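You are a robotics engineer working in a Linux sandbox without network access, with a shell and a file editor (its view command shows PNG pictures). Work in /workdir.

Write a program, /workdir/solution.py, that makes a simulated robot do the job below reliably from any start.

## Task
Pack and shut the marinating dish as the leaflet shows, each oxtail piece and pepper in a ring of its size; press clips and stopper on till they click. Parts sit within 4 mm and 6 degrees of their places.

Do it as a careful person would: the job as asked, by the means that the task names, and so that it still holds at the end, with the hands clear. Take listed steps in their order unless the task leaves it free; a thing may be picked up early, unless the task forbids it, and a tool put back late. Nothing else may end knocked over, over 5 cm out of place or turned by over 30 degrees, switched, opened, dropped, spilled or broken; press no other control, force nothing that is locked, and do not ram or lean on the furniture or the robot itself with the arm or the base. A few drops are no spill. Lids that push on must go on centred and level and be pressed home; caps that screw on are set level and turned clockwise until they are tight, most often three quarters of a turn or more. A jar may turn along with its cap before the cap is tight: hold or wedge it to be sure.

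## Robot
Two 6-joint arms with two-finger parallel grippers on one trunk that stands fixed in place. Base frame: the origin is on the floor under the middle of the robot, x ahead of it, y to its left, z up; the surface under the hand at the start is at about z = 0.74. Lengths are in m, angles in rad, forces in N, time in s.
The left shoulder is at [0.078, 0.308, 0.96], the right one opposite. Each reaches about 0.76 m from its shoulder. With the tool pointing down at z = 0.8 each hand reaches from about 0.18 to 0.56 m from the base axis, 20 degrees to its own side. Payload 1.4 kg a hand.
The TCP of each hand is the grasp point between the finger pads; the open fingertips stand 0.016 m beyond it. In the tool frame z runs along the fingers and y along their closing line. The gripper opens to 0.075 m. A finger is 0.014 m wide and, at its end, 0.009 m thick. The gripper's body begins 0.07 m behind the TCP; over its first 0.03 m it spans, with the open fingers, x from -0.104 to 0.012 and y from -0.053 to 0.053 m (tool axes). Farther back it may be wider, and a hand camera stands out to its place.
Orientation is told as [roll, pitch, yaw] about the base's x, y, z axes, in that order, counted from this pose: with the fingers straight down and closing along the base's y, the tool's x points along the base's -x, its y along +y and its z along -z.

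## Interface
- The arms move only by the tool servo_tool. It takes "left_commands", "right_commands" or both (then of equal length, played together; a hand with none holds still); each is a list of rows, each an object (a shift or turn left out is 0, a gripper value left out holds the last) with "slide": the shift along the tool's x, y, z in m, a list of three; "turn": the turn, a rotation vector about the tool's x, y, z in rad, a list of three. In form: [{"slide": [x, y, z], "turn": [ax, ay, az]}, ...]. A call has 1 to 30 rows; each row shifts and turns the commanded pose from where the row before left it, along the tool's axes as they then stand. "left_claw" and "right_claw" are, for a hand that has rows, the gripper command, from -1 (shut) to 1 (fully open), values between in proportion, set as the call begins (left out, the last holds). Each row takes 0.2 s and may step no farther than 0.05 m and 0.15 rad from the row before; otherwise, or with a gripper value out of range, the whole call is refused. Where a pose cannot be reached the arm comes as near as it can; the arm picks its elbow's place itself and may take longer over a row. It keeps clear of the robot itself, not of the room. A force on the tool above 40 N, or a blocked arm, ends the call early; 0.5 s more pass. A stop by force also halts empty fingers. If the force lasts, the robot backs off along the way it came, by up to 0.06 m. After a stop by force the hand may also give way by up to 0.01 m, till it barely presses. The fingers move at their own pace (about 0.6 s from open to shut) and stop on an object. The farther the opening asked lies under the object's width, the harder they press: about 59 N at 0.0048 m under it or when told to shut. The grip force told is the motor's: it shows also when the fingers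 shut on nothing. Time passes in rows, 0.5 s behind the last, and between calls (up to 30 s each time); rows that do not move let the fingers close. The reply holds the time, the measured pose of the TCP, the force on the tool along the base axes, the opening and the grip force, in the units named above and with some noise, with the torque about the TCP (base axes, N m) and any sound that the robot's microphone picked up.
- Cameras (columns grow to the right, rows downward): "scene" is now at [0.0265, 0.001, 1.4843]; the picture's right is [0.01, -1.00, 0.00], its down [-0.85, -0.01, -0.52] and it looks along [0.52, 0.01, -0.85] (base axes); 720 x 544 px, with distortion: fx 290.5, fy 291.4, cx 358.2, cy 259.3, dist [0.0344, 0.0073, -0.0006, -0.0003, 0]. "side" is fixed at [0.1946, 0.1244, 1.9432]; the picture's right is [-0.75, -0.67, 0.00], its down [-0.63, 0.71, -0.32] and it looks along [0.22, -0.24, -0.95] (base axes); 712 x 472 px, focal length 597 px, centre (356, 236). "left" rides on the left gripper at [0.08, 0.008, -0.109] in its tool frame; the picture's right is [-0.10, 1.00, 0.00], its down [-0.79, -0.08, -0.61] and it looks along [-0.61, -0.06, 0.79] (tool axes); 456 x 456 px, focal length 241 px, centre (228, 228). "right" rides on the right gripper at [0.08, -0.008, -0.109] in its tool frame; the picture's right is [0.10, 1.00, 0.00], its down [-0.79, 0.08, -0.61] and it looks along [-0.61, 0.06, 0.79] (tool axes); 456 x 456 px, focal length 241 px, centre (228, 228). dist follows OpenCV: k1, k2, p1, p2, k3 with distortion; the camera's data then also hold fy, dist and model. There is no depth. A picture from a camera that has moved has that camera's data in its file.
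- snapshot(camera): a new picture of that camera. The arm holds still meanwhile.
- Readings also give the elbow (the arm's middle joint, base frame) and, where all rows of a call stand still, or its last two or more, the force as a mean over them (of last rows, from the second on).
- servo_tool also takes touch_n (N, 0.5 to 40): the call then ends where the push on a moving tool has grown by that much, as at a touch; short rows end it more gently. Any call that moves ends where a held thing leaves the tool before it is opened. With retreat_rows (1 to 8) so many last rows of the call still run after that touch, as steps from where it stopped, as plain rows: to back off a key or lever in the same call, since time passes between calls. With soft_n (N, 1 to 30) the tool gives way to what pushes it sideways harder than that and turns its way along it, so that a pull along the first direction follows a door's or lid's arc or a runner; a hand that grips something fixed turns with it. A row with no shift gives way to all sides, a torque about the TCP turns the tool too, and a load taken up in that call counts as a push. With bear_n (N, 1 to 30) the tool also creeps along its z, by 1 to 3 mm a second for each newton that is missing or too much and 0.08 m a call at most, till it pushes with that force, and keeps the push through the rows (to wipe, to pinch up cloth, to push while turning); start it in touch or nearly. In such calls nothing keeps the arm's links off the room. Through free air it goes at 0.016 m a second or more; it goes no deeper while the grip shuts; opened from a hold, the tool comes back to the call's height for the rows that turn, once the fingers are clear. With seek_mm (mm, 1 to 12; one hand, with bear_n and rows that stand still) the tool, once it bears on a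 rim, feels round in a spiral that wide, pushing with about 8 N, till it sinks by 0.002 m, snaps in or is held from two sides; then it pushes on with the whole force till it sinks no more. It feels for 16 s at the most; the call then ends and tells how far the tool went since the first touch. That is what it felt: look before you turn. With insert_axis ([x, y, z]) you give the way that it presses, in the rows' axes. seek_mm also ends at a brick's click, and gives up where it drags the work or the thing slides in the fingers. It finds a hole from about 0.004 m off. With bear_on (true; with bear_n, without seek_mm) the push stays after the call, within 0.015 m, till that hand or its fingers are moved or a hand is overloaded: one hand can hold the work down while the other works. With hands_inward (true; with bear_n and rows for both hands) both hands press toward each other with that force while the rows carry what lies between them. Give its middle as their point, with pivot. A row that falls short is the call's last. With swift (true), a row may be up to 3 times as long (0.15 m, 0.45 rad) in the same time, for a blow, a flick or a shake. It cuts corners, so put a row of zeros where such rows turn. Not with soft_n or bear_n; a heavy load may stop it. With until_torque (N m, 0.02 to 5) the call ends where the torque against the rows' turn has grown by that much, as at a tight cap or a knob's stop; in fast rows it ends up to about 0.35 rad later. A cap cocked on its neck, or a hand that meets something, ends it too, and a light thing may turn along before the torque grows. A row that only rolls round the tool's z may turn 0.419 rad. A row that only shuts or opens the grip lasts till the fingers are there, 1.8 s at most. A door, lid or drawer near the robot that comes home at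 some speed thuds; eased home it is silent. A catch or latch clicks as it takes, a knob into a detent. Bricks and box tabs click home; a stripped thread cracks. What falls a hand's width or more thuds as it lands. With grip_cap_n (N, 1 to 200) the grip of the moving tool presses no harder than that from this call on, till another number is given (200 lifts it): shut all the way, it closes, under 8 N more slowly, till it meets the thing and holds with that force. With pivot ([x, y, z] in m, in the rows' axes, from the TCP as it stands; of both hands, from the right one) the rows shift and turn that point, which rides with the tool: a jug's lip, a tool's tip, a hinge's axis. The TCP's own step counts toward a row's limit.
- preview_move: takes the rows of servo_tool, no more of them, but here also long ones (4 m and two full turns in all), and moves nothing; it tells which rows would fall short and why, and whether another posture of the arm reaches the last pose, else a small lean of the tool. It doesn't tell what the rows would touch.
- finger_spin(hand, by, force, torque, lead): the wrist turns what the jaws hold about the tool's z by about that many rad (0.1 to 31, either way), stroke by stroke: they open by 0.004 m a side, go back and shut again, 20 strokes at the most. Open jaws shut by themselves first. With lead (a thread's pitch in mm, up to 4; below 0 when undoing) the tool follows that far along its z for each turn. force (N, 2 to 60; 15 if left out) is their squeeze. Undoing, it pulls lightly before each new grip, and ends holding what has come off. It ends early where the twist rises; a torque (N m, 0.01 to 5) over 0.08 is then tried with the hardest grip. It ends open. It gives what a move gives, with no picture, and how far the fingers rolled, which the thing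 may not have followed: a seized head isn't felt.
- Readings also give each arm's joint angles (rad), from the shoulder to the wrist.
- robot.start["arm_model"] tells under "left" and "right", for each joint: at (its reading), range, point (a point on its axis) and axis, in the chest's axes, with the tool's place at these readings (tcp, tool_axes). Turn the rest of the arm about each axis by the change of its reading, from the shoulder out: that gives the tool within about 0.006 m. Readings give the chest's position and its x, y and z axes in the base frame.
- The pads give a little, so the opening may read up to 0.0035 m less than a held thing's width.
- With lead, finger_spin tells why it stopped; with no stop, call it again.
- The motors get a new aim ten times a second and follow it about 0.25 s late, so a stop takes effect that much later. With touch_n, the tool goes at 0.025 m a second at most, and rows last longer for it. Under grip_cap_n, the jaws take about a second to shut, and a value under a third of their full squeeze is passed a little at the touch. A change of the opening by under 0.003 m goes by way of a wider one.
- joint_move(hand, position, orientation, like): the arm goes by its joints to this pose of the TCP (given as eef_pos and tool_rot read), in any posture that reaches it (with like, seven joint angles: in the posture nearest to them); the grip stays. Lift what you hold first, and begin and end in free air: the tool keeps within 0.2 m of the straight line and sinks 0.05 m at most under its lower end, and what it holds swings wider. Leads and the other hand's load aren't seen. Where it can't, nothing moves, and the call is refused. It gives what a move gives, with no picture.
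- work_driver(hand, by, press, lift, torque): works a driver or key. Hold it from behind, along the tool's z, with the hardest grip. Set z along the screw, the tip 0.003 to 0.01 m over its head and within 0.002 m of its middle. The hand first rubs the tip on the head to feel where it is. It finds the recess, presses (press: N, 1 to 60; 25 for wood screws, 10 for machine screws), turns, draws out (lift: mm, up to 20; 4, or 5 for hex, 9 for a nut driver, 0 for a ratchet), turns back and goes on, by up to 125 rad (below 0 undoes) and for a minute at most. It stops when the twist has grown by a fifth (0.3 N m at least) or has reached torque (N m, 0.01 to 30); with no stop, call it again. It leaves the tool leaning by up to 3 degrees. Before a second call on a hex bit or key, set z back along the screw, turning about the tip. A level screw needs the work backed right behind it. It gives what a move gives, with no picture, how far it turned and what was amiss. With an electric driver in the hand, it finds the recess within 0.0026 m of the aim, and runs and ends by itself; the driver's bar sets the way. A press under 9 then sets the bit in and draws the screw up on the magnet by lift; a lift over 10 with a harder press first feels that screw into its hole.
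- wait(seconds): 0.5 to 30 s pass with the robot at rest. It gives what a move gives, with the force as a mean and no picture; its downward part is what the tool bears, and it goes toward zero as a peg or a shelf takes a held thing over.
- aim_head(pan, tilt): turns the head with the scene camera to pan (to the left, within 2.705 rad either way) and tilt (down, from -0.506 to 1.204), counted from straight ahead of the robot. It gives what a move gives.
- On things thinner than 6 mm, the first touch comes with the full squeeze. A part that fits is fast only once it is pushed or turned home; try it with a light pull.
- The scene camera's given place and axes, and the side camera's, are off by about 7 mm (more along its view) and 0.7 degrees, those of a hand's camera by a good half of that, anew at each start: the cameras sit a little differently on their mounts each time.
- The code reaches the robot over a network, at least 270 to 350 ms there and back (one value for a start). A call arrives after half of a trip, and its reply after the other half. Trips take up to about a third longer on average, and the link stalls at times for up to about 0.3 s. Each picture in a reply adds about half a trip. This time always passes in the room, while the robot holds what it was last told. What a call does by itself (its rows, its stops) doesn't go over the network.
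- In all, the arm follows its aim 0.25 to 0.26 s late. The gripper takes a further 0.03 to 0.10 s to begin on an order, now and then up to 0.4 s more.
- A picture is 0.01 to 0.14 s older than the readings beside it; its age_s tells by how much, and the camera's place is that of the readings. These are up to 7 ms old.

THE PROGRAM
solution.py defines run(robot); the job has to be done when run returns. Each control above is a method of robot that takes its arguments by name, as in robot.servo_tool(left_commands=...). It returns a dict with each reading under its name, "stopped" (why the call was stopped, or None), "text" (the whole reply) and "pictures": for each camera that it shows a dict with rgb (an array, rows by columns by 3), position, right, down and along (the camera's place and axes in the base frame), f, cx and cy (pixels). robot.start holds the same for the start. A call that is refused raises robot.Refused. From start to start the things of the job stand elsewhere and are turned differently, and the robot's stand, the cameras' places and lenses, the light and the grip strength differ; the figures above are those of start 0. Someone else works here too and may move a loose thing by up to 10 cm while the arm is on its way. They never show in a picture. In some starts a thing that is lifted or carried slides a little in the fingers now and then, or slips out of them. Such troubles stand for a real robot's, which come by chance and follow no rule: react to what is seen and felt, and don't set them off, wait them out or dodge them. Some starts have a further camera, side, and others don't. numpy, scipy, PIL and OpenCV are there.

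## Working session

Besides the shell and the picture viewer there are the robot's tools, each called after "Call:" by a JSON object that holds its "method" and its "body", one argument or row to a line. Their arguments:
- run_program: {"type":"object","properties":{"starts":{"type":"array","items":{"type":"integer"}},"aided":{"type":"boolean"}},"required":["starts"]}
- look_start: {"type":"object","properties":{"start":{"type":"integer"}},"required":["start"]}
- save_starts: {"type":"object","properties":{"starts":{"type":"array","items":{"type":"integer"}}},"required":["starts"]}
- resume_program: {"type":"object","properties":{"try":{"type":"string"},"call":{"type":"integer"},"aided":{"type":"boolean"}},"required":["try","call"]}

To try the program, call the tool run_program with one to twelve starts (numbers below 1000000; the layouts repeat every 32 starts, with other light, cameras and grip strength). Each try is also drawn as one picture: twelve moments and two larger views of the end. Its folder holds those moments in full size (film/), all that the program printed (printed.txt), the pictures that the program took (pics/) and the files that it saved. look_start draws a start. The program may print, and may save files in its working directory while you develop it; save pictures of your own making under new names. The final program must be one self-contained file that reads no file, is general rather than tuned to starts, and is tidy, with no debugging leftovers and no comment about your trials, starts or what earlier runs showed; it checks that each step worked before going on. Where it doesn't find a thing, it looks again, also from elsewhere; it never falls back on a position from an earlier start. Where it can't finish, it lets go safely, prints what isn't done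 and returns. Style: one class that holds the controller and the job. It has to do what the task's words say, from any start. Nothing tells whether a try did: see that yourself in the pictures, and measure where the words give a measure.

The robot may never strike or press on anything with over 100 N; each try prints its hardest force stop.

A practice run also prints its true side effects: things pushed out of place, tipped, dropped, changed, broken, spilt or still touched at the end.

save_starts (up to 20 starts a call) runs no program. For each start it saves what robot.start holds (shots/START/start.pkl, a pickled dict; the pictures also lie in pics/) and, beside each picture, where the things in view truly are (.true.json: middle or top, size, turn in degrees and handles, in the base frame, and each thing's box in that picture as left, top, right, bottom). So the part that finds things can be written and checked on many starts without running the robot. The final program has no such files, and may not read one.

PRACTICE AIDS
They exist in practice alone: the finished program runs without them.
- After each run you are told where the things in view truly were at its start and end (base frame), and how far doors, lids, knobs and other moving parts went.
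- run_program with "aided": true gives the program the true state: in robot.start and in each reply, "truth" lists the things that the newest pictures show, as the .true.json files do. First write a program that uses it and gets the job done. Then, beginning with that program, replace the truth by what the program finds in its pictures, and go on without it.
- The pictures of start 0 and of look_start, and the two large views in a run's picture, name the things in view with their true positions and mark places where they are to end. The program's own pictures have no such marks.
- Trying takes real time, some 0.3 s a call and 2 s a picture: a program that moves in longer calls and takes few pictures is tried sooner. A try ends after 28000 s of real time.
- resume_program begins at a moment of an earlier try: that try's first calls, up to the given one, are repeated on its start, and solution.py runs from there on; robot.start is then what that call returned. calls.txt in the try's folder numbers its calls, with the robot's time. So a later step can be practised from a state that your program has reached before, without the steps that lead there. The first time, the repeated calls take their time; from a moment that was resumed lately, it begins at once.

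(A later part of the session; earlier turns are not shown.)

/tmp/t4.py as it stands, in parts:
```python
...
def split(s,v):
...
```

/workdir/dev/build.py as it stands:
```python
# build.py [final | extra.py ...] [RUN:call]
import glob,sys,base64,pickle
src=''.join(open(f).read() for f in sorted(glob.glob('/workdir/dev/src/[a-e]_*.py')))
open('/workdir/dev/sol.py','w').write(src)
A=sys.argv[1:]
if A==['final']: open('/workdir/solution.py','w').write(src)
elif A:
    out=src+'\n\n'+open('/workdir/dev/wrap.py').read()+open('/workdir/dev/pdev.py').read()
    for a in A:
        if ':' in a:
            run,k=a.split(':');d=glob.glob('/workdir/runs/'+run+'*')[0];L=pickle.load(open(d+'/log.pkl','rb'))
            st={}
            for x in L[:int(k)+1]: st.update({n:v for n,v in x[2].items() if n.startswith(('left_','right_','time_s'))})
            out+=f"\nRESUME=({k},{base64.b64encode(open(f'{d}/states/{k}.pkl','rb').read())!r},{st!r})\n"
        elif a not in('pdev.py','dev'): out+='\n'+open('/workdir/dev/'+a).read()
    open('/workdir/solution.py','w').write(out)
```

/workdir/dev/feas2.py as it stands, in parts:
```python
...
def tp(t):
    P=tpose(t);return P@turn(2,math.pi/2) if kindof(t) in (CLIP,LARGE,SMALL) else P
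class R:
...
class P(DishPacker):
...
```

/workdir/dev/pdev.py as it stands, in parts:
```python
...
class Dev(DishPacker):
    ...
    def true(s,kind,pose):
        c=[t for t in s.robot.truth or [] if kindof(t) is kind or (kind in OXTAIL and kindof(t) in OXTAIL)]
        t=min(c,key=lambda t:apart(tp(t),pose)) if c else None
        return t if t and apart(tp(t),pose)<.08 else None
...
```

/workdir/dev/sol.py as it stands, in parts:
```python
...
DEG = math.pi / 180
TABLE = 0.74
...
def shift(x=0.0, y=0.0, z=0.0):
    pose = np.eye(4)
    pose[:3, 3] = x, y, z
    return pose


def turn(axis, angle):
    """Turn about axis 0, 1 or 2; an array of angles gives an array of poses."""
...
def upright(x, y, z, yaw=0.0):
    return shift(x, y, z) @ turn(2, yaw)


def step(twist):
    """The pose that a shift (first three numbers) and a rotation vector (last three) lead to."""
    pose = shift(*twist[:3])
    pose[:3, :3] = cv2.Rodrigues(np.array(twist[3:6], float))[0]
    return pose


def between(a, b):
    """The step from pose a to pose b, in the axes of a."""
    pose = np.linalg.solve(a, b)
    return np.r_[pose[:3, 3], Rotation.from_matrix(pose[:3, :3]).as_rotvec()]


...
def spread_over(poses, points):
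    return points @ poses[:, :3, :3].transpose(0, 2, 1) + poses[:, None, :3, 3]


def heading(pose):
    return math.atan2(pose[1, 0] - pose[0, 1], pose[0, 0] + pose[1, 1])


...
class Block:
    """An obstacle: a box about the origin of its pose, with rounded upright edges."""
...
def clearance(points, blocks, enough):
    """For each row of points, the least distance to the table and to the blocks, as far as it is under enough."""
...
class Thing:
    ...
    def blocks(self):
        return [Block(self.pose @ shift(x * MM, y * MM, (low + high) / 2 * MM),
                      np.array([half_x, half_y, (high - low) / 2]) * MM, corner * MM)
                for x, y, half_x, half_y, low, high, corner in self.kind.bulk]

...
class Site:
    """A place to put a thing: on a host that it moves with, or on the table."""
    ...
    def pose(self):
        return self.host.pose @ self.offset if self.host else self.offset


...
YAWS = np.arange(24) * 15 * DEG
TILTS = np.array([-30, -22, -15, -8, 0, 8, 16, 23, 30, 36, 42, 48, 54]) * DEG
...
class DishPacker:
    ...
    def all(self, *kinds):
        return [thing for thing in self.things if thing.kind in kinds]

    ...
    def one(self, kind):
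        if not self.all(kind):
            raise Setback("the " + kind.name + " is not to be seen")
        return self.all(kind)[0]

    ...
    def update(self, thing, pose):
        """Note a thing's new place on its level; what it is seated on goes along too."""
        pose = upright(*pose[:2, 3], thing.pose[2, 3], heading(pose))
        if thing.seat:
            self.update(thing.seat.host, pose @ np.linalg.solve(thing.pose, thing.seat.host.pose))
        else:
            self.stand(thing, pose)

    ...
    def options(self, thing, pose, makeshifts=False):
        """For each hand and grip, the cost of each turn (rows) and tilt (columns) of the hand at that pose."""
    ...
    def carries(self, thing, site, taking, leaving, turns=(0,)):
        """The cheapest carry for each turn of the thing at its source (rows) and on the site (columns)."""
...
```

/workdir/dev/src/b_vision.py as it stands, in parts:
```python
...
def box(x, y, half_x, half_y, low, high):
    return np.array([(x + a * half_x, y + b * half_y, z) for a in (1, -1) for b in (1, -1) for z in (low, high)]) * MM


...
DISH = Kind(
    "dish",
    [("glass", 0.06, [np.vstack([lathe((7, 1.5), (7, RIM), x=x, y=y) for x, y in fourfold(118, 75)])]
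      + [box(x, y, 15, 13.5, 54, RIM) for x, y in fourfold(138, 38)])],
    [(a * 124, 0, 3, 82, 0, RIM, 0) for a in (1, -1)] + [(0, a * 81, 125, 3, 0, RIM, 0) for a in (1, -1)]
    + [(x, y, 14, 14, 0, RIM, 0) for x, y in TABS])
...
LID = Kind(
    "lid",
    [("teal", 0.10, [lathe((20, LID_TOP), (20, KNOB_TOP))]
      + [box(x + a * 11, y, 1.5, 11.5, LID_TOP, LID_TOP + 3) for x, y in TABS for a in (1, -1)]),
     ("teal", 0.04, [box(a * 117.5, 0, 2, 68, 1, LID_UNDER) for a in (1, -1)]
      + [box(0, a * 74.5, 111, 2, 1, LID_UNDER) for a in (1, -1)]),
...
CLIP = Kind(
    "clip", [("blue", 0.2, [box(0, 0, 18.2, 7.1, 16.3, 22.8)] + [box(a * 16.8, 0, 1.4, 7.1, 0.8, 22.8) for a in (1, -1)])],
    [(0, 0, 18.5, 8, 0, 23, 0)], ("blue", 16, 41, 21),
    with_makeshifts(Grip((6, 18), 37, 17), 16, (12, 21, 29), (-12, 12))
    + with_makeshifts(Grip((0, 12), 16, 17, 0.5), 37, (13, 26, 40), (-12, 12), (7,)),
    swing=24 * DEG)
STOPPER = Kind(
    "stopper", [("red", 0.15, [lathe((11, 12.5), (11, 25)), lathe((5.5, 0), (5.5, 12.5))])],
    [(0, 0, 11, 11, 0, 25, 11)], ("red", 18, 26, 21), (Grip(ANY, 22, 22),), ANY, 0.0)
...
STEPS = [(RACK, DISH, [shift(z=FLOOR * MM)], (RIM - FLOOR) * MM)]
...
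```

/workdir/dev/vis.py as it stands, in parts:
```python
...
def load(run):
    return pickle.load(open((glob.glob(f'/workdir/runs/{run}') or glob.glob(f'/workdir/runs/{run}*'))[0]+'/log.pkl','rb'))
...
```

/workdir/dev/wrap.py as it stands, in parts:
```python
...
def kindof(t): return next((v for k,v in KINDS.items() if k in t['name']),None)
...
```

```bash
cd /workdir/dev; grep -n "SLIDES" -B1 -A2 src/[a-d]*.py | head -30; sed -n 1,140p src/b_vision.py | grep -n "Kind(\|Grip(" | head -40; PYTHONPATH=.:$PYTHONPATH timeout 300 python feas3.py 12 0.172 -0.146 1
```

```text
src/c_robot.py-80-PATIENCE = 18       # moves without progress before the job is given up
src/c_robot.py:81:SLIDES = [(r * math.cos(a), r * math.sin(a), yaw * DEG) for r in (0.025, 0.042) for a in YAWS[::2] for yaw in (0, -10, 10)]
src/c_robot.py-82-NUDGES = np.array([(0, 0), (0, 0), (1, 2), (-1, -2), (-1.5, 3.5), (1.5, -3.5)]) * MM     # tried in turn round a seat
src/c_robot.py-83-TRUNK_ROOM = np.array([(-100, -10, 8, 25), (-90, 0, 3, 50)]) * MM    # its outline is known to about a centimetre
74:DISH = Kind(
80:RACK = Kind(
86:    with_makeshifts(Grip((0, 12), 10, 31), 24, (15, 30)) + with_makeshifts(Grip((6, 18), 24, 31, 0.3), 10, (15, 30))
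87:    + (Grip((0, 12), 10, 37, 1.5),),
93:LID = Kind(
102:    ("teal", 23, 52, 40), (Grip(ANY, 40, 24),))
103:TRAY = Kind(
107:PEPPER = Kind(
109:    [(0, 0, 15.5, 15.5, 0, 32, 15.5)], ("orange", 16, 33, 28), (Grip(ANY, 31, 19),), ANY, 0.0, 20)
110:SMALL = Kind(
115:    (Grip(ANY, 43, 25), Grip(ANY, 43, 25, 0.4, beyond=-3)), ANY, 15 * DEG, 25)
116:LARGE = Kind(
122:    (Grip(ALONG, 48, 25), Grip(ANY, 55, 25, 0.7)), ANY, 15 * DEG, 25)
123:CLIP = Kind(
126:    with_makeshifts(Grip((6, 18), 37, 17), 16, (12, 21, 29), (-12, 12))
127:    + with_makeshifts(Grip((0, 12), 16, 17, 0.5), 37, (13, 26, 40), (-12, 12), (7,)),
129:STOPPER = Kind(
131:    [(0, 0, 11, 11, 0, 25, 11)], ("red", 18, 26, 21), (Grip(ANY, 22, 22),), ANY, 0.0)
[ 0.305 -0.25   0.74 ]
[ 0.172 -0.146  0.74 ] -108.00000000000001
dish [ 0.305 -0.25 ];clip [ 0.172 -0.146];clip [ 0.471 -0.446];clip [ 0.435 -0.282];clip [ 0.245 -0.432];stopper [ 0.45  -0.174];
-1.6 left 16 0.0 -12.0 0 0 54.0 0.0 0.0
-1.6 right 37 29.0 -12.0 0 90 -8.0 0.0 0.0
-1.6 left 37 29.0 -12.0 0 90 -8.0 0.0 0.0
-2.1 left 16 0.0 -12.0 0 0 48.0 0.0 0.0
-2.4 right 37 21.0 0.0 0 90 0.0 0.0 0.0
-2.4 left 37 21.0 0.0 0 90 0.0 0.0 0.1
-2.4 right 37 29.0 12.0 0 90 0.0 0.0 0.0
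-2.4 left 37 29.0 12.0 0 90 0.0 1.0 2.1
0.042 0 [(np.float64(14.0), 'left', 37, 21, -12, 0, 90, 0), (np.float64(inf), 'left', 16, -40, -12, 0, 0, -30), (np.float64(inf), 'left', 16, -40, 0, 0, 0, -30)]
0.03 -0.03 [(np.float64(13.0), 'left', 37, 12, -12, 0, 90, 0), (np.float64(14.0), 'left', 37, 21, -12, 0, 90, 0), (np.float64(inf), 'left', 16, -40, -12, 0, 0, -30)]
0 -0.042 [(np.float64(inf), 'left', 16, -40, -12, 0, 0, -30), (np.float64(inf), 'left', 16, -40, 0, 0, 0, -30), (np.float64(inf), 'left', 16, -40, 0, 7, 0, -30)]
0.3 0 [(np.float64(5.7), 'right', 37, 0, 0, 0.0, 120, -30), (np.float64(5.7), 'right', 16, 0, 0, 0.0, 120, -30), (np.float64(6.7), 'left', 16, 0, 0, 0.0, 120, -30)]
```

```bash
cd /workdir/dev; cat src/c_robot.py
```

```text
# ---------------------------------------------------------------- the controller and the job

@dataclass(eq=False)
class Thing:
    kind: Kind
    pose: np.ndarray
    size: float = 0.0               # of its patch, as long as a hand's camera has not told its kind
    seat: "Site" = None             # where it is in the dish, once it is there
    tries: int = 0                  # how often it was put there

    def blocks(self):
        return [Block(self.pose @ shift(x * MM, y * MM, (low + high) / 2 * MM),
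                      np.array([half_x, half_y, (high - low) / 2]) * MM, corner * MM)
                for x, y, half_x, half_y, low, high, corner in self.kind.bulk]

    def hull(self):
        """Points round its bulk, in its own frame."""
        solids = [box(*bulk[:6]) if bulk[6] == 0 else lathe((bulk[2], bulk[4]), (bulk[2], bulk[5]), stretch=bulk[3] / bulk[2])[::2]
                  for bulk in self.kind.bulk]
        if self.kind in (RACK, LID):
            solids += [np.linspace(solids[0][a], solids[0][b], 9) for a, b in ((0, 2), (2, 6), (6, 4), (4, 0))]
        return np.vstack(solids)


@dataclass(eq=False)
class Site:
    """A place to put a thing: on a host that it moves with, or on the table."""
    host: Thing
    offset: np.ndarray
    depth: float = 0.0              # how far the thing sinks in, from where it could first touch
    final: bool = False

    def pose(self):
        return self.host.pose @ self.offset if self.host else self.offset


@dataclass
class Carry:
    cost: float
    thing: Thing = None
    site: Site = None
    hand: str = None
    grip: Grip = None
    facing: float = 0.0             # the hand's turn on the thing
    tilt: float = 0.0               # its lean, fingers forward
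    spin: float = 0.0               # the thing's turn on the site
    slide: np.ndarray = None        # where the dish is first dragged to, by this thing

    def grasp(self, shut=False):
        return self.grip.tool(self.facing, self.tilt, shut)


@dataclass
class Arm:
    aim: np.ndarray = None          # the commanded pose
    read: np.ndarray = None         # the pose that the motors have
    offsets: list = field(default_factory=list)     # of the told pose against the told place of the camera
    swing: float = 0.0              # the last reading of the first joint
    slack: float = 0.0              # where in its play that joint lies, from -1 to 1
    errors: np.ndarray = field(default_factory=lambda: USUAL_ERRORS.copy())
    calibrated: bool = False
    parked: bool = False
    holds: Thing = None             # its pose stays the one that it was taken from
    in_hand: np.ndarray = None      # the held thing in the tool's frame
    as_taken: np.ndarray = None     # the same, before it could slide
    held_gap: float = 0.0
    askew: float = 0.0              # by how much it may still turn in the jaws


# An arm's errors: six joint offsets, a step of its base, a step of its camera, and the play of its first joint.
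USUAL_ERRORS = np.r_[0, 0, 0, 0.02, np.zeros(14), 0.002]
ERROR_SPREAD = np.r_[0.012, 0.015, 0.015, 0.05, 0.04, 0.05, [0.012] * 3, 0.012, 0.015, 0.001, [0.006] * 3, [0.007] * 3, 0.001]
OPEN_TIPS = np.array([[6.8, -39, 13.5], [6.8, 39, 13.5]]) * MM
YAWS = np.arange(24) * 15 * DEG
TILTS = np.array([-30, -22, -15, -8, 0, 8, 16, 23, 30, 36, 42, 48, 54]) * DEG
SPINS = turn(2, YAWS)
EASY = 6.0          # a carry that costs more is weighed against two easier ones
PATIENCE = 18       # moves without progress before the job is given up
SLIDES = [(r * math.cos(a), r * math.sin(a), yaw * DEG) for r in (0.025, 0.042) for a in YAWS[::2] for yaw in (0, -10, 10)]
NUDGES = np.array([(0, 0), (0, 0), (1, 2), (-1, -2), (-1.5, 3.5), (1.5, -3.5)]) * MM     # tried in turn round a seat
TRUNK_ROOM = np.array([(-100, -10, 8, 25), (-90, 0, 3, 50)]) * MM    # its outline is known to about a centimetre
AROUND = [(x, y) for x in (-1, 0, 1) for y in (-1, 0, 1) if x or y]
HOVER = 0.045
RELEASE = 0.011     # by how much the jaws open to let go
CLEAR = 0.001       # a thing is let go this far over its ground: in touch, it would be pushed aside
WALL = 0.0045       # the height of the rack's rings
STICTION = 0.0015   # by how much the first joint trails its command
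TREMOR = np.array([0.006, 0.016, -0.014, 0.015, 0.012, 0.008])      # of the six joints, at its start
FADING = np.r_[np.linspace(1, 0.2, 10) * (-1) ** np.arange(10), 0]


class Setback(Exception):
    """A move did not go as planned; the step starts over with a fresh look. Things named after the message are lost."""


def camera_of(picture):
    pose = shift(*picture["position"])
    u, _, v = np.linalg.svd(np.c_[picture["right"], picture["down"], picture["along"]])
    pose[:3, :3] = u @ v
    return pose


def adjoint(pose):
    """Turns a small step in the axes of pose into the same step in the axes that pose is given in."""
    axes, (x, y, z) = pose[:3, :3], pose[:3, 3]
    return np.block([[axes, np.array([[0, -z, y], [z, 0, -x], [-y, x, 0]]) @ axes], [np.zeros((3, 3)), axes]])


class DishPacker:
    def __init__(self, robot):
        self.robot = robot
        self.state = dict(robot.start)
        self.arms = {hand: Arm() for hand in SIDE}
        for hand, arm in self.arms.items():
            self.take_reading(hand, robot.start["pictures"][hand])
            arm.aim = arm.read
        self.things = []
        self.leaflets = []
        self.flanks = []
        self.heard = ""                 # since the last part was led to its catch
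        self.latched = 0                # how many parts have clicked and not popped off again
        self.shunned = []               # (hand, pose) where a move went wrong
        self.stirred = False            # whether a hand has been in the dish since its food was last looked over
        self.finishing = False          # whether the rack has been full
        self.centrings = 0              # how often it was shifted since
        self.slid = np.eye(4)           # the dish's pose, counted from where it stood

    # ------------------------------------------------------------ where the hands truly are

    def call(self, name, **arguments):
        reply = getattr(self.robot, name)(**arguments)
        self.state.update(reply)
        heard = str(reply.get("heard", ""))
        self.heard, self.latched = self.heard + heard, self.latched + heard.count("snap") - heard.count("pop")
        for hand in SIDE:
            self.take_reading(hand, reply.get("pictures", {}).get(hand))
        return reply

    def take_reading(self, hand, picture):
        """Note the pose that the motors have; the told pose is off by a steady amount, the camera's place is not."""
        arm, (roll, pitch, yaw) = self.arms[hand], self.state[hand + "_tool_rot"]
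        place, axes = shift(*self.state[hand + "_eef_pos"]), turn(2, yaw) @ turn(1, pitch) @ turn(0, roll) @ DOWN
        if picture:
            arm.read = camera_of(picture) @ np.linalg.inv(MOUNT[hand])
            arm.offsets.append(between(place, arm.read @ axes.T))
        else:
            arm.read = place @ step(np.median(arm.offsets, 0)) @ axes
        swing = inverse(hand, arm.read)[0]
        if abs(swing - arm.swing) > 0.0004:
            arm.slack, arm.swing = np.clip(arm.slack - (swing - arm.swing) / USUAL_ERRORS[18], -1, 1), swing

    def reading(self, hand):
        return self.arms[hand].read

    def gap(self, hand):
        return self.state[hand + "_finger_gap"]

    @staticmethod
    def base(hand, errors):
        return shift(*SHOULDER[hand]) @ step(errors[6:12]) @ shift(*-SHOULDER[hand])

    def true_tool(self, hand, q, slack, errors):
        return self.base(hand, errors) @ forward(hand, q + errors[:6] + np.eye(6)[0] * slack * errors[18])

    def tool(self, hand):
        arm = self.arms[hand]
        return self.true_tool(hand, inverse(hand, self.reading(hand)), arm.slack, arm.errors)

    def joints(self, hand, poses):
        """The joint readings at which the tool truly has these poses."""
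        arm = self.arms[hand]
        q = inverse(hand, np.linalg.inv(self.base(hand, arm.errors)) @ poses)
        return q - arm.errors[:6] - np.eye(6)[0] * arm.slack * arm.errors[18]

    def strain(self, hand, poses, spare=1.0):
        """A cost that grows toward the joints' limits and is infinite where the poses are out of reach."""
        q = self.joints(hand, poses)
        room = np.minimum(q - LOWEST, HIGHEST - q).min(-1) - 0.07 * spare
        bend = q[..., 2] + min(self.arms[hand].errors[2], 0) - CRANK
        stretch = 2.5 * np.exp(-np.maximum(bend - 0.35, 0) / 0.16) + 50 * np.maximum(0.35 - bend, 0)
        return np.where((room < 0) | (bend < 0.05 + 0.2 * spare), np.inf, np.exp(-np.abs(room) / 0.1) + stretch)

    def blindness(self, hand, poses):
        """How much the trunk is in the way of the hand's camera at these poses, from 0 to 1."""
        cameras = np.linalg.inv(self.base(hand, self.arms[hand].errors)) @ poses @ MOUNT[hand]
        return np.clip((0.168 - cameras[..., 0, 3]) / 0.03, 0, 1)

    def shunning(self, hand, poses):
        """How many moves have gone wrong in poses like these."""
        count = np.zeros(poses.shape[:-2])
        for failed in (pose for who, pose in self.shunned if who == hand):
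            near = np.linalg.norm(poses[..., :2, 3] - failed[:2, 3], axis=-1) < 0.04
            count += near * np.exp(((poses[..., :3, :3] * failed[:3, :3]).sum((-1, -2)) - 3) / 0.1)
        return count

    def room(self, hand, poses, gap, without=(), load=None, enough=0.05):
        """How far the gripper at these poses, with the points of its load, keeps from everything else."""
        own = GRIPPER + GRIPPER_OPENS * gap
        points = spread_over(poses, own if load is None else np.vstack([own, load]))
        blocks = self.leaflets + self.flanks + [b for thing in self.things if thing not in without for b in thing.blocks()]
        least = clearance(points, blocks, enough)
        near = poses[:, 0, 3] < 0.36
        if near.any():
            x, y, z = np.moveaxis(spread_over(forward(hand, self.joints(hand, poses[near]).T), own), -1, 0)
            post = np.hypot(x - SHOULDER[hand][0], y - SHOULDER[hand][1]) - 0.072
            trunk = np.minimum(post, np.maximum.reduce([x - 0.16, z - 0.855, np.abs(y) - 0.44])).min(1)
            least[near] = np.minimum(least[near], np.interp(trunk, *TRUNK_ROOM))
        return least

    # ------------------------------------------------------------ moving

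    def drive(self, hand, aims, rest=1, gap=None, **options):
        """Command these poses, one a row, then rest; False if the move was cut short."""
        arm = self.arms[hand]
        twists = [between(a, b) for a, b in zip([arm.aim] + aims, aims)]
        rows = [{"slide": t[:3].tolist(), "turn": t[3:].tolist()} for t in twists] + [{}] * rest
        if gap is not None:
            options[hand + "_claw"] = float(np.clip(2 * gap / WIDEST - 1, -1, 1))
        for first in range(0, len(rows), 30):
            reply = self.call("servo_tool", **{hand + "_commands": rows[first:first + 30]}, **options)
            if reply["stopped"] or "out of reach" in reply["text"] or "would meet" in reply["text"]:
                arm.aim = self.reading(hand)
                return False
        arm.aim = aims[-1] if aims else arm.aim
        return True

    def lag(self, hand):
        return inverse(hand, self.arms[hand].aim) - inverse(hand, self.reading(hand))

    def catch_up(self, hand):
        """In free air the arm is close to its command; if it seems not to be, the command was lost track of."""
        arm = self.arms[hand]
        lost = np.linalg.norm(between(arm.aim, arm.read)[:3]) > 0.016
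        arm.aim = arm.read if lost else arm.aim
        return lost

    def glide(self, hand, poses, pace=0.035, end_lag=None, **options):
        """Lead the tool through these poses, starting and ending gently; pace is the longest row."""
        arm = self.arms[hand]
        now = inverse(hand, self.reading(hand))
        path = np.vstack([now, self.joints(hand, np.array(poses))])
        lag = self.lag(hand)
        swing = path[-1, 0] - now[0]
        if abs(swing) > 0.0008 and end_lag is None:
            lag[0] = math.copysign(max(STICTION, lag[0] * np.sign(swing)), swing)
        change = 0 if end_lag is None else end_lag - lag
        marks = [forward(hand, q) for q in path]
        hops = np.array([between(a, b) for a, b in zip(marks, marks[1:])])
        rows = np.maximum(np.linalg.norm(hops[:, :3], axis=1) / pace, np.linalg.norm(hops[:, 3:], axis=1) / 0.125)
        rows = np.r_[0, np.cumsum(rows + 1e-6)]
        count = math.ceil(rows[-1] + 1.5 * min(rows[-1], 1.5) + np.abs(change).sum() / 0.05)
        speed = np.minimum(np.minimum(np.arange(count), np.arange(count)[::-1]) * 0.35 + 0.3, 1)
        share = np.cumsum(speed) / speed.sum()
        aims = [np.array([np.interp(s * rows[-1], rows, column) for column in path.T]) + lag + change * s
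                for s in share]
        arm.parked = False
        return self.drive(hand, [forward(hand, q) for q in aims], **options)

    def straight(self, hand, goal, pace=0.02, **options):
        start = self.tool(hand)
        twist = between(start, goal)
        count = int(np.linalg.norm(twist[:3]) / 0.01) + 1
        return self.glide(hand, [start @ step(twist * (k + 1) / count) for k in range(count)], pace, **options)

    def lower(self, hand, goal, heights, **options):
        """Sink slowly to these heights over the goal; each stage takes out the miss of the one before."""
        for height in heights:
            if not self.straight(hand, shift(z=height) @ goal, 0.007, **options):
                raise Setback("the " + hand + " hand met something on its way down")
        return self.height(hand, goal)

    def height(self, hand, goal):
        return self.tool(hand)[2, 3] - goal[2, 3]

    def tremble(self, hand, goal, lag):
        """Aim at a goal close by with a tremor that dies away: it frees the joints from their friction."""
        aim = self.joints(hand, goal) + lag
        self.drive(hand, [forward(hand, aim + TREMOR * share) for share in FADING], 0)
        self.arms[hand].slack = 0.0

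    def home_in(self, hand, goal, lag, close=0.0008):
        """Bring the tool to a goal close by as exactly as can be; return the lag that the joints have there."""
        lags, self.arms[hand].slack = [], 0.0
        while not lags or len(lags) < 4 and apart(self.tool(hand), goal) > close:
            self.tremble(hand, goal, np.mean(lags, 0) if lags else lag)
            lags.append(self.lag(hand))
        return np.mean(lags, 0)

    def touch_down(self, hand, goal, start=0.011):
        """Sink in small steps from that far over the goal till the held thing rests; ease off, and return that height."""
        if self.height(hand, goal) > start + 0.008:
            self.lower(hand, goal, (start + 0.002,))
        lag = self.home_in(hand, shift(z=start) @ goal, self.lag(hand), 0.0014)
        for height in np.arange(start - 0.0035, -0.014, -0.0035):
            self.tremble(hand, shift(z=height) @ goal, lag)
            if self.height(hand, goal) > height + 0.0018:
                break
        height = self.height(hand, goal)
        self.home_in(hand, shift(z=height + CLEAR) @ goal, lag)
        return height

    def lead(self, hand, aims):
        """Move the joints' aims evenly to the first of these, and on through the others."""
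        start = inverse(hand, self.arms[hand].aim)
        aims = np.vstack([np.linspace(start, aims[0], 3 + int(np.abs(aims[0] - start).sum() / 0.07))[1:-1], aims])
        self.drive(hand, [forward(hand, aim) for aim in aims], 2)

    def push(self, hand, goal, lag, force, sway=0.0):
        """Bear down on what the tool has met over the goal, while a sideways force goes once round; then let up."""
        q, forces = self.joints(hand, shift(z=self.height(hand, goal)) @ goal), [(0, 0, -force)]
        if sway:
            forces = [(sway * math.cos(a), sway * math.sin(a), -force) for a in np.arange(13) * 36 * DEG] + forces
        self.lead(hand, q + lag + np.array(forces) @ give(hand, q).T)
        self.glide(hand, [self.tool(hand)], end_lag=lag)
        return self.height(hand, goal)

    def travel(self, hand, goal, gap=None):
        """Go to the goal through free air, in an arc about the shoulder that keeps a load level."""
        arm = self.arms[hand]

        def polar(pose):
            x, y, _ = pose[:3, 3] - SHOULDER[hand]
            yaw, pitch, roll = Rotation.from_matrix((pose @ DOWN)[:3, :3]).as_euler("ZYX")
            return np.array([math.atan2(y, x), math.hypot(x, y), pose[2, 3], wrap(yaw - math.atan2(y, x)), pitch, roll])

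        def poses_through(keys):
            keys = np.vstack([np.linspace(a, b, 2 + int(np.abs((b - a) * (25, 70, 70, 9, 9, 9)).max()))[1:]
                              for a, b in zip(keys, keys[1:])])
            poses = turn(2, keys[:, 0] + keys[:, 3]) @ turn(1, keys[:, 4]) @ turn(0, keys[:, 5]) @ DOWN
            poses[:, :2, 3] = SHOULDER[hand][:2] + keys[:, 1:2] * np.c_[np.cos(keys[:, 0]), np.sin(keys[:, 0])]
            poses[:, 2, 3] = keys[:, 2]
            return poses

        def raised(key, height, radius):
            top = np.r_[key[0], np.clip(key[1], 0.3, radius), max(key[2], height), key[3:]]
            return [key, key + (top - key) * (0, 0.15, 0.6, 0, 0, 0), top]

        self.catch_up(hand)
        first, last = polar(self.tool(hand)), polar(goal)
        load = apply(arm.in_hand, arm.holds.hull()) if arm.holds else None
        width = max(self.gap(hand), gap or 0)
        routes = [poses_through([first, last])]
        routes += [poses_through(raised(first, height, radius) + raised(last, height, radius)[::-1])
                   for radius in (0.7, 0.5, 0.44, 0.38, 0.32) for height in (0.86, 0.89, 0.93)]
        by_joints = np.linspace(*self.joints(hand, np.array([self.tool(hand), goal])), 30)[1:]
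        routes.append(np.array([self.true_tool(hand, q, arm.slack, arm.errors) for q in by_joints]))
        ends = self.room(hand, np.array([self.tool(hand), goal]), width, [arm.holds], load)
        best, most, hardest = None, -np.inf, self.strain(hand, np.array([self.tool(hand), goal]), 0.0).max() + 3
        for poses in routes:
            if (self.strain(hand, poses[1:-1], 0.0) < hardest).all():
                away = [np.linalg.norm(poses[:, :3, 3] - end[:3, 3], axis=1) for end in (self.tool(hand), goal)]
                wanted = np.minimum(np.minimum(ends[0] + 0.15 * away[0], ends[1] + 0.15 * away[1]) - 0.003, 0.024)
                spare = (self.room(hand, poses, width, [arm.holds], load) - wanted).min()
                if spare > most:
                    best, most = poses, spare
                if spare > 0:
                    break
        if best is None or most < -0.012:
            self.shunned.append((hand, goal))
            raise Setback("no free way for the " + hand + " hand")
        if not self.glide(hand, best, 0.03 if arm.holds else 0.042, end_lag=0, gap=gap):
            raise Setback("the " + hand + " hand was stopped on its way")
        if self.catch_up(hand):
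            self.straight(hand, goal, end_lag=0)

    def park(self, hand):
        if not self.arms[hand].parked:
            self.travel(hand, upright(*SHOULDER[hand], -SIDE[hand] * 95 * DEG) @ shift(0.3) @ DOWN)
            self.arms[hand].parked = True

    # ------------------------------------------------------------ looking with a hand

    def look(self, hand):
        arm = self.arms[hand]
        picture = self.call("snapshot", camera=hand)["pictures"][hand]
        view = View(picture, None)
        view.joints, view.slack, view.tool = inverse(hand, arm.read), arm.slack, self.tool(hand)
        view.camera = view.tool @ MOUNT[hand] @ step(arm.errors[12:18])
        for side in (1, -1):
            finger = apply(view.tool, (FINGER + (0, self.gap(hand) / 2, 0)) * (1, side, 1))
            view.hide(finger[:8])
            view.hide(finger[4:])
        view.hidden[285:] = 1
        return view

    def viewpoints(self, hand, points, margin=0.03):
        """Tool poses from which the camera sees these points, and a cost for each."""
        arm = self.arms[hand]
        middle = points.mean(0)
        mount = MOUNT[hand] @ step(arm.errors[12:18])
        x, y, _ = middle - SHOULDER[hand]
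        yaw, tilt, roll, distance = (a.ravel() for a in np.meshgrid(
            np.arange(-105, 106, 15) * DEG, np.arange(-25, 36, 12) * DEG, np.array([-18, 0, 18]) * DEG,
            [0.17, 0.21, 0.25, 0.30, 0.36]))
        poses = turn(2, math.atan2(y, x) + yaw) @ turn(1, -tilt) @ turn(0, roll) @ DOWN
        ray = mount[:3, :3] @ (0, -0.44, 0.9)
        poses[:, :3, 3] = middle - (poses[:, :3, :3] @ (mount[:3, 3] + ray * distance[:, None])[..., None])[..., 0]
        cameras = poses @ mount
        local = (points - cameras[:, None, :3, 3]) @ cameras[:, :3, :3]
        right, down = local[..., 0] / local[..., 2], local[..., 1] / local[..., 2]
        in_view = ((np.abs(right) < 0.88) & (down > -0.88) & (down < -0.17) & (local[..., 2] > 0)).mean(1)
        slant = np.arccos(np.clip((cameras[:, 2, 3] - middle[2]) / distance, -1, 1))
        steep = 20 * DEG if np.ptp(points, axis=0).max() < 0.1 else 40 * DEG
        cost = 4 * (1 - in_view) + (slant / steep) ** 2 + distance / 0.12 + self.strain(hand, poses)
        keep = np.argsort(cost)[:min(500, np.isfinite(cost).sum())]
        if len(keep):
            load = apply(arm.in_hand, arm.holds.hull()) if arm.holds else None
            keep = keep[self.room(hand, poses[keep], WIDEST, [arm.holds], load) > margin]
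        if not len(keep):
            raise Setback("no place to look from")
        return poses[keep], cost[keep]

    def go_and_look(self, hand, points, unlike=(), margin=0.03, near=None):
        """Take a picture of these points, from a posture unlike those of the given views and near the given pose."""
        poses, cost = self.viewpoints(hand, points, margin)
        q = self.joints(hand, poses)
        cost = cost + (0.3 if near is None else 1.0) * np.abs(q - self.joints(hand, self.tool(hand) if near is None else near)).max(1)
        for view in unlike:
            cost = cost + 4 * np.exp(-np.linalg.norm((q - view.joints) * (2, 1, 1, 1.5, 2, 1), axis=1) ** 2 / 1.2)
        cost = cost + 3 * self.shunning(hand, poses)
        self.travel(hand, poses[cost.argmin()], None if self.arms[hand].holds else WIDEST)
        return self.look(hand)

    # ------------------------------------------------------------ learning an arm's errors

    def learn(self, hand, landmark, sights, tips):
        """Solve for the arm's errors from its sights of the landmark and of the fingertips."""
        arm = self.arms[hand]

        def misses(x):
            mount = MOUNT[hand] @ step(x[12:18])
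            out = [(x[:19] - USUAL_ERRORS) / ERROR_SPREAD, x[19:] / (0.002, 0.002, 0.0005, 0.001, 0.001, 0.01)]
            for q, slack, seen, whiten in sights:
                out.append(whiten @ between(self.true_tool(hand, q, slack, x) @ mount @ seen, landmark @ step(x[19:])))
            if tips is not None:
                local = apply(np.linalg.inv(mount), OPEN_TIPS)
                out.append((local[:, :2] / local[:, 2:] - tips).ravel() / 0.003)
            return np.concatenate(out)

        x = least_squares(misses, np.r_[arm.errors, np.zeros(6)], x_scale=0.01, loss="soft_l1", f_scale=2.5,
                          ftol=1e-4, max_nfev=12).x
        arm.errors = x[:19]
        return landmark @ step(x[19:])

    def rack_from_head(self):
        view, rack = self.survey(), self.one(RACK)
        guess = search(RACK, view, rack.pose, 0.03, np.arange(-6, 7, 2) * DEG, 0.002)
        return fit(RACK, view, guess, [0.01, 0.01, 1e-4, 1e-4, 1e-4, 0.1], (3, 2, 2)).pose

    def calibrate(self, hand):
        """Look at the rack in several postures and at the fingertips, to learn where hand and camera truly are."""
        arm, before, rack = self.arms[hand], self.rack_from_head(), self.one(RACK)
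        landmark, looks = rack.pose if rack.seat else before, self.guise(rack, alone=True)
        arm.errors, pose = USUAL_ERRORS.copy(), landmark
        views, sights, tips = [], [], None
        while len(sights) < 6:
            if len(views) - len(sights) >= 4:
                raise Setback("the " + hand + " camera cannot make out the rack")
            view = self.go_and_look(hand, apply(pose, box(0, 0, 105, 65, PLATE, PLATE)), views, 0.03 if len(sights) > 1 else 0.045)
            views.append(view)
            guess = search(self.guise(rack), view, pose, 0.05, np.arange(-12, 13, 3) * DEG, 0.005)
            spread = [0.02, 0.02, 0.02, 0.07, 0.07, 0.1]
            guess = fit(self.guise(rack), view, guess, spread, (12, 10, 8, 5, 3)).pose
            sight = fit(looks, view, guess, spread, (5, 3, 2, 2))
            if sight.support < (0.45 if sight.holes >= 8 else 0.8):
                continue
            seen = np.linalg.solve(view.camera, sight.pose)
            wobble = adjoint(np.linalg.inv(seen)) * np.repeat([0.4 * MM, 0.12 * DEG], 3)
            spread = np.linalg.inv(sight.weight + np.eye(6)) + wobble @ wobble.T
            sights.append((view.joints, view.slack, seen, np.linalg.cholesky(np.linalg.inv(spread)).T))
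            if len(sights) >= 5 and (pixels := fingertips([v.rgb for v in views])) is not None:
                tips = (pixels - view.centre) / view.focal
            pose = self.learn(hand, landmark, sights, tips)
        moved = between(before, self.rack_from_head())
        if np.linalg.norm(moved[:2]) > 0.004 or abs(moved[5]) > 2 * DEG:
            arm.errors = USUAL_ERRORS.copy()
            raise Setback("the rack was moved while the " + hand + " hand looked at it")
        arm.calibrated = True
```

```bash
cd /workdir/dev; cat > /tmp/s12.py <<'E'
import sys
sys.argv=sys.argv[:1]
exec(open('feas2.py').read().split('for n in map')[0])
n=12
st=pickle.load(open(f'/workdir/shots/{n}/start.pkl','rb'));T={}
for f in glob.glob(f'/workdir/shots/{n}/pics/*.true.json'):
    j=json.load(open(f));j=j if isinstance(j,list) else j.get('things',j)
    for t in j: T[t['name'],tuple(t['centre'])]=t
s=P(R(st));s.things=[Thing(kindof(t),tp(t)) for t in T.values() if kindof(t) in (DISH,CLIP,STOPPER,LID)]
for t in T.values(): print(t['name'],t['centre'],t.get('turn'))
dish=s.one(DISH);D=dish.pose;print(D[:3,3],heading(D)/DEG)
s.leaflets=[Block(shift(D[0,3]+.25,D[1,3],TABLE)@turn(1,31*DEG)@shift(0.05,0,0.15),np.array([0.05,0.21,0.15]))]
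lid=s.one(LID);st_=[x for x in STEPS if x[0] is LID][0];lid.seat=Site(dish,st_[2][0],st_[3],True);lid.pose=lid.seat.pose()
th=min(s.things,key=lambda t:np.linalg.norm(t.pose[:2,3]-(.172,-.146)))
cs=[x for x in STEPS if x[0] is CLIP][0]
for k,c in enumerate([c for c in s.all(CLIP) if c is not th]):
    c.seat=Site(s.one(cs[1]),cs[2][k],cs[3],True);c.pose=c.seat.pose()
rim = np.vstack([np.linspace(box(*bulk[:6]), np.roll(box(*bulk[:6]), 2, 0), 12).reshape(-1, 3) for bulk in DISH.bulk])
rim = rim * (1, 1, 0) + (0, 0, 0.012)
others = s.leaflets + [block for other in s.things if not other.seat and other is not dish for block in other.blocks()]
taking=s.options(lid,lid.pose)
for r in (.025,.042,.047):
 for a in YAWS[::2]:
  for yaw in (0,-10,10,-20,20):
    end=D@upright(r*math.cos(a),r*math.sin(a),0,yaw*DEG)
    if end[0,3]<D[0,3]-.005: continue
    way=np.array([D@step(between(D,end)*sh) for sh in (0,.33,.67,1)])
    room=clearance(spread_over(way,rim),others,.012)
    if room[1:].min()<min(.008,room[0]): continue
    s.update(dish,end)
    o=s.options(th,th.pose,True);b=min((c.min(),h,g.width,round(g.skew/DEG),round(g.roll/DEG)) for (h,g),c in o.items())
    drag = s.carries(lid, lid.seat, taking, s.options(lid, lid.pose))[0, 0]
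    if np.isfinite(b[0]): print(((end-D)[:2,3]*1e3).round(),yaw,(room*1e3).round(),round(drag.cost,1),b)
    s.update(dish,D)
E
PYTHONPATH=.:$PYTHONPATH timeout 500 python /tmp/s12.py; python build.py >/dev/null; PYTHONPATH=.:$PYTHONPATH timeout 300 python feas2.py 12
```

```text
marinating dish [0.305, -0.25, 0.77] None
marinating rack [0.449, 0.05, 0.761] None
large curried oxtail piece [0.304, 0.125, 0.761] None
large curried oxtail piece [0.304, 0.05, 0.761] None
large curried oxtail piece [0.233, -0.004, 0.761] None
large curried oxtail piece [0.471, 0.231, 0.757] None
small curried oxtail piece [0.347, 0.23, 0.757] None
small curried oxtail piece [0.304, -0.026, 0.761] None
scotch bonnet pepper [0.43, -0.224, 0.756] None
scotch bonnet pepper [0.498, -0.125, 0.756] None
marinating lid [0.332, -0.623, 0.757] None
lid clip [0.172, -0.146, 0.751] None
lid clip [0.471, -0.446, 0.751] None
lid clip [0.435, -0.282, 0.751] None
lid clip [0.245, -0.432, 0.751] None
vent stopper [0.45, -0.174, 0.752] None
[ 0.305 -0.25   0.74 ] -90.0
[  0. -42.] -20 [12. 12. 12. 12.] 0.1 (np.float64(10.60665289016287), 'right', 16, 0, 0)
[ 21. -36.] 10 [12. 12. 12. 12.] 0.1 (np.float64(10.60665289016287), 'right', 16, 0, 0)
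[ 21. -36.] -20 [12. 12.  9. 10.] 0.1 (np.float64(10.60665289016287), 'right', 16, 0, 0)
[  0. -47.] 0 [12. 12. 12. 12.] 0.1 (np.float64(10.60665289016287), 'right', 16, 0, 0)
[  0. -47.] 10 [12. 12. 12. 12.] 0.1 (np.float64(8.574978663608789), 'right', 16, 0, 0)
[  0. -47.] -20 [12. 12. 12. 12.] 0.1 (np.float64(8.746569004278456), 'right', 16, 0, 0)
[ 24. -41.] 10 [12. 12. 12. 12.] 0.1 (np.float64(10.60665289016287), 'right', 16, 0, 0)
[ 41. -24.] 20 [12. 12. 12. 12.] 0.1 (np.float64(10.60665289016287), 'right', 16, 0, 0)
12 |r2/16 |r2/0 r2/0 |r4/8 l>3/0 r3/8 |r5/0 l5/0 r4/0 r3/-8 |r0/0 |r4/-8 r2/0 r2/0 FAIL clip [[0.17, -0.15]] |r2/0 24s
```

```bash
cd /workdir/dev; cat > /tmp/s12b.py <<'E'
import sys
sys.argv=sys.argv[:1]
exec(open('feas2.py').read().split('for n in map')[0])
n=12
st=pickle.load(open(f'/workdir/shots/{n}/start.pkl','rb'));T={}
for f in glob.glob(f'/workdir/shots/{n}/pics/*.true.json'):
    j=json.load(open(f));j=j if isinstance(j,list) else j.get('things',j)
    for t in j: T[t['name'],tuple(t['centre'])]=t
s=P(R(st));s.things=[Thing(kindof(t),tp(t)) for t in T.values() if kindof(t) in (DISH,CLIP,STOPPER,LID)]
dish=s.one(DISH);D=dish.pose;print(D[:3,3],heading(D)/DEG)
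s.leaflets=[Block(shift(D[0,3]+.25,D[1,3],TABLE)@turn(1,31*DEG)@shift(0.05,0,0.15),np.array([0.05,0.21,0.15]))]
lid=s.one(LID);st_=[x for x in STEPS if x[0] is LID][0];lid.seat=Site(dish,st_[2][0],st_[3],True);lid.pose=lid.seat.pose()
th=min(s.things,key=lambda t:np.linalg.norm(t.pose[:2,3]-(.172,-.146)))
cs=[x for x in STEPS if x[0] is CLIP][0]
print([ (s.one(cs[1]).pose@o)[:3,3].round(3) for o in cs[2]])
rim = np.vstack([np.linspace(box(*bulk[:6]), np.roll(box(*bulk[:6]), 2, 0), 12).reshape(-1, 3) for bulk in DISH.bulk])
rim = rim * (1, 1, 0) + (0, 0, 0.012)
for free in range(4):
 s.update(dish,D)
 for k,c in zip([k for k in range(4) if k!=free],[c for c in s.all(CLIP) if c is not th]):
    c.seat=Site(s.one(cs[1]),cs[2][k],cs[3],True);c.pose=c.seat.pose()
 others = s.leaflets + [block for other in s.things if not other.seat and other is not dish for block in other.blocks()]
 print('free',free)
 for r in (.045,):
  for a in YAWS:
   for yaw in (0,-10,10,-20,20):
    end=D@upright(r*math.cos(a),r*math.sin(a),0,yaw*DEG)
    if end[0,3]<D[0,3]-.005: continue
    way=np.array([D@step(between(D,end)*sh) for sh in (0,.33,.67,1)])
    room=clearance(spread_over(way,rim),others,.012)
    if room[1:].min()<min(.008,room[0]): continue
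    s.update(dish,end)
    o=s.options(th,th.pose,True);b=min((c.min(),h,g.width,round(g.skew/DEG),round(g.roll/DEG),np.unravel_index(c.argmin(),c.shape)) for (h,g),c in o.items())
    if np.isfinite(b[0]): print(((end-D)[:2,3]*1e3).round(),yaw,(room*1e3).round(),round(b[0],1),b[1:5],b[5][0]*15,TILTS[b[5][1]]/DEG)
    s.update(dish,D)
E
PYTHONPATH=.:$PYTHONPATH timeout 500 python /tmp/s12b.py
```

```text
[ 0.305 -0.25   0.74 ] -90.0
[array([ 0.343, -0.39 ,  0.786]), array([ 0.267, -0.39 ,  0.786]), array([ 0.343, -0.11 ,  0.786]), array([ 0.267, -0.11 ,  0.786])]
free 0
[ 12. -43.] 10 [12. 12. 12. 12.] 10.6 ('right', 16, 0, 0) 135 -14.999999999999998
[ 12. -43.] -20 [12. 12. 12. 12.] 10.6 ('right', 16, 0, 0) 135 -14.999999999999998
[ 23. -39.] -20 [12. 12.  8. 12.] 9.7 ('right', 16, 0, 0) 105 0.0
[ 32. -32.] 20 [12. 12. 12. 12.] 10.6 ('right', 16, 0, 0) 135 -14.999999999999998
free 1
[ 12. -43.] 10 [12. 12. 12. 12.] 10.6 ('right', 16, 0, 0) 135 -14.999999999999998
[ 12. -43.] -20 [12. 12. 12. 12.] 10.6 ('right', 16, 0, 0) 135 -14.999999999999998
[ 23. -39.] -20 [12. 12.  8. 12.] 9.7 ('right', 16, 0, 0) 105 0.0
[ 32. -32.] 20 [12. 12. 12. 12.] 10.6 ('right', 16, 0, 0) 135 -14.999999999999998
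free 2
[ 12. -43.] 10 [12. 12. 12. 12.] 10.6 ('right', 16, 0, 0) 135 -14.999999999999998
[ 12. -43.] -20 [12. 12. 12. 12.] 10.6 ('right', 16, 0, 0) 135 -14.999999999999998
[ 23. -39.] -20 [12. 12.  8. 12.] 9.7 ('right', 16, 0, 0) 105 0.0
[ 32. -32.] 20 [12. 12. 12. 12.] 10.6 ('right', 16, 0, 0) 135 -14.999999999999998
free 3
[  0. -45.] -20 [12. 12. 12. 12.] 10.6 ('right', 16, 0, 0) 135 -14.999999999999998
[ 12. -43.] 10 [12. 12. 12. 12.] 10.6 ('right', 16, 0, 0) 135 -14.999999999999998
[ 12. -43.] -20 [12. 12. 12. 12.] 10.6 ('right', 16, 0, 0) 135 -14.999999999999998
[ 23. -39.] 10 [12. 12. 12. 12.] 10.6 ('right', 16, 0, 0) 135 -14.999999999999998
[ 23. -39.] -20 [12. 12.  8. 12.] 9.7 ('right', 16, 0, 0) 105 0.0
[ 32. -32.] 20 [12. 12. 12. 12.] 10.6 ('right', 16, 0, 0) 135 -14.999999999999998
```

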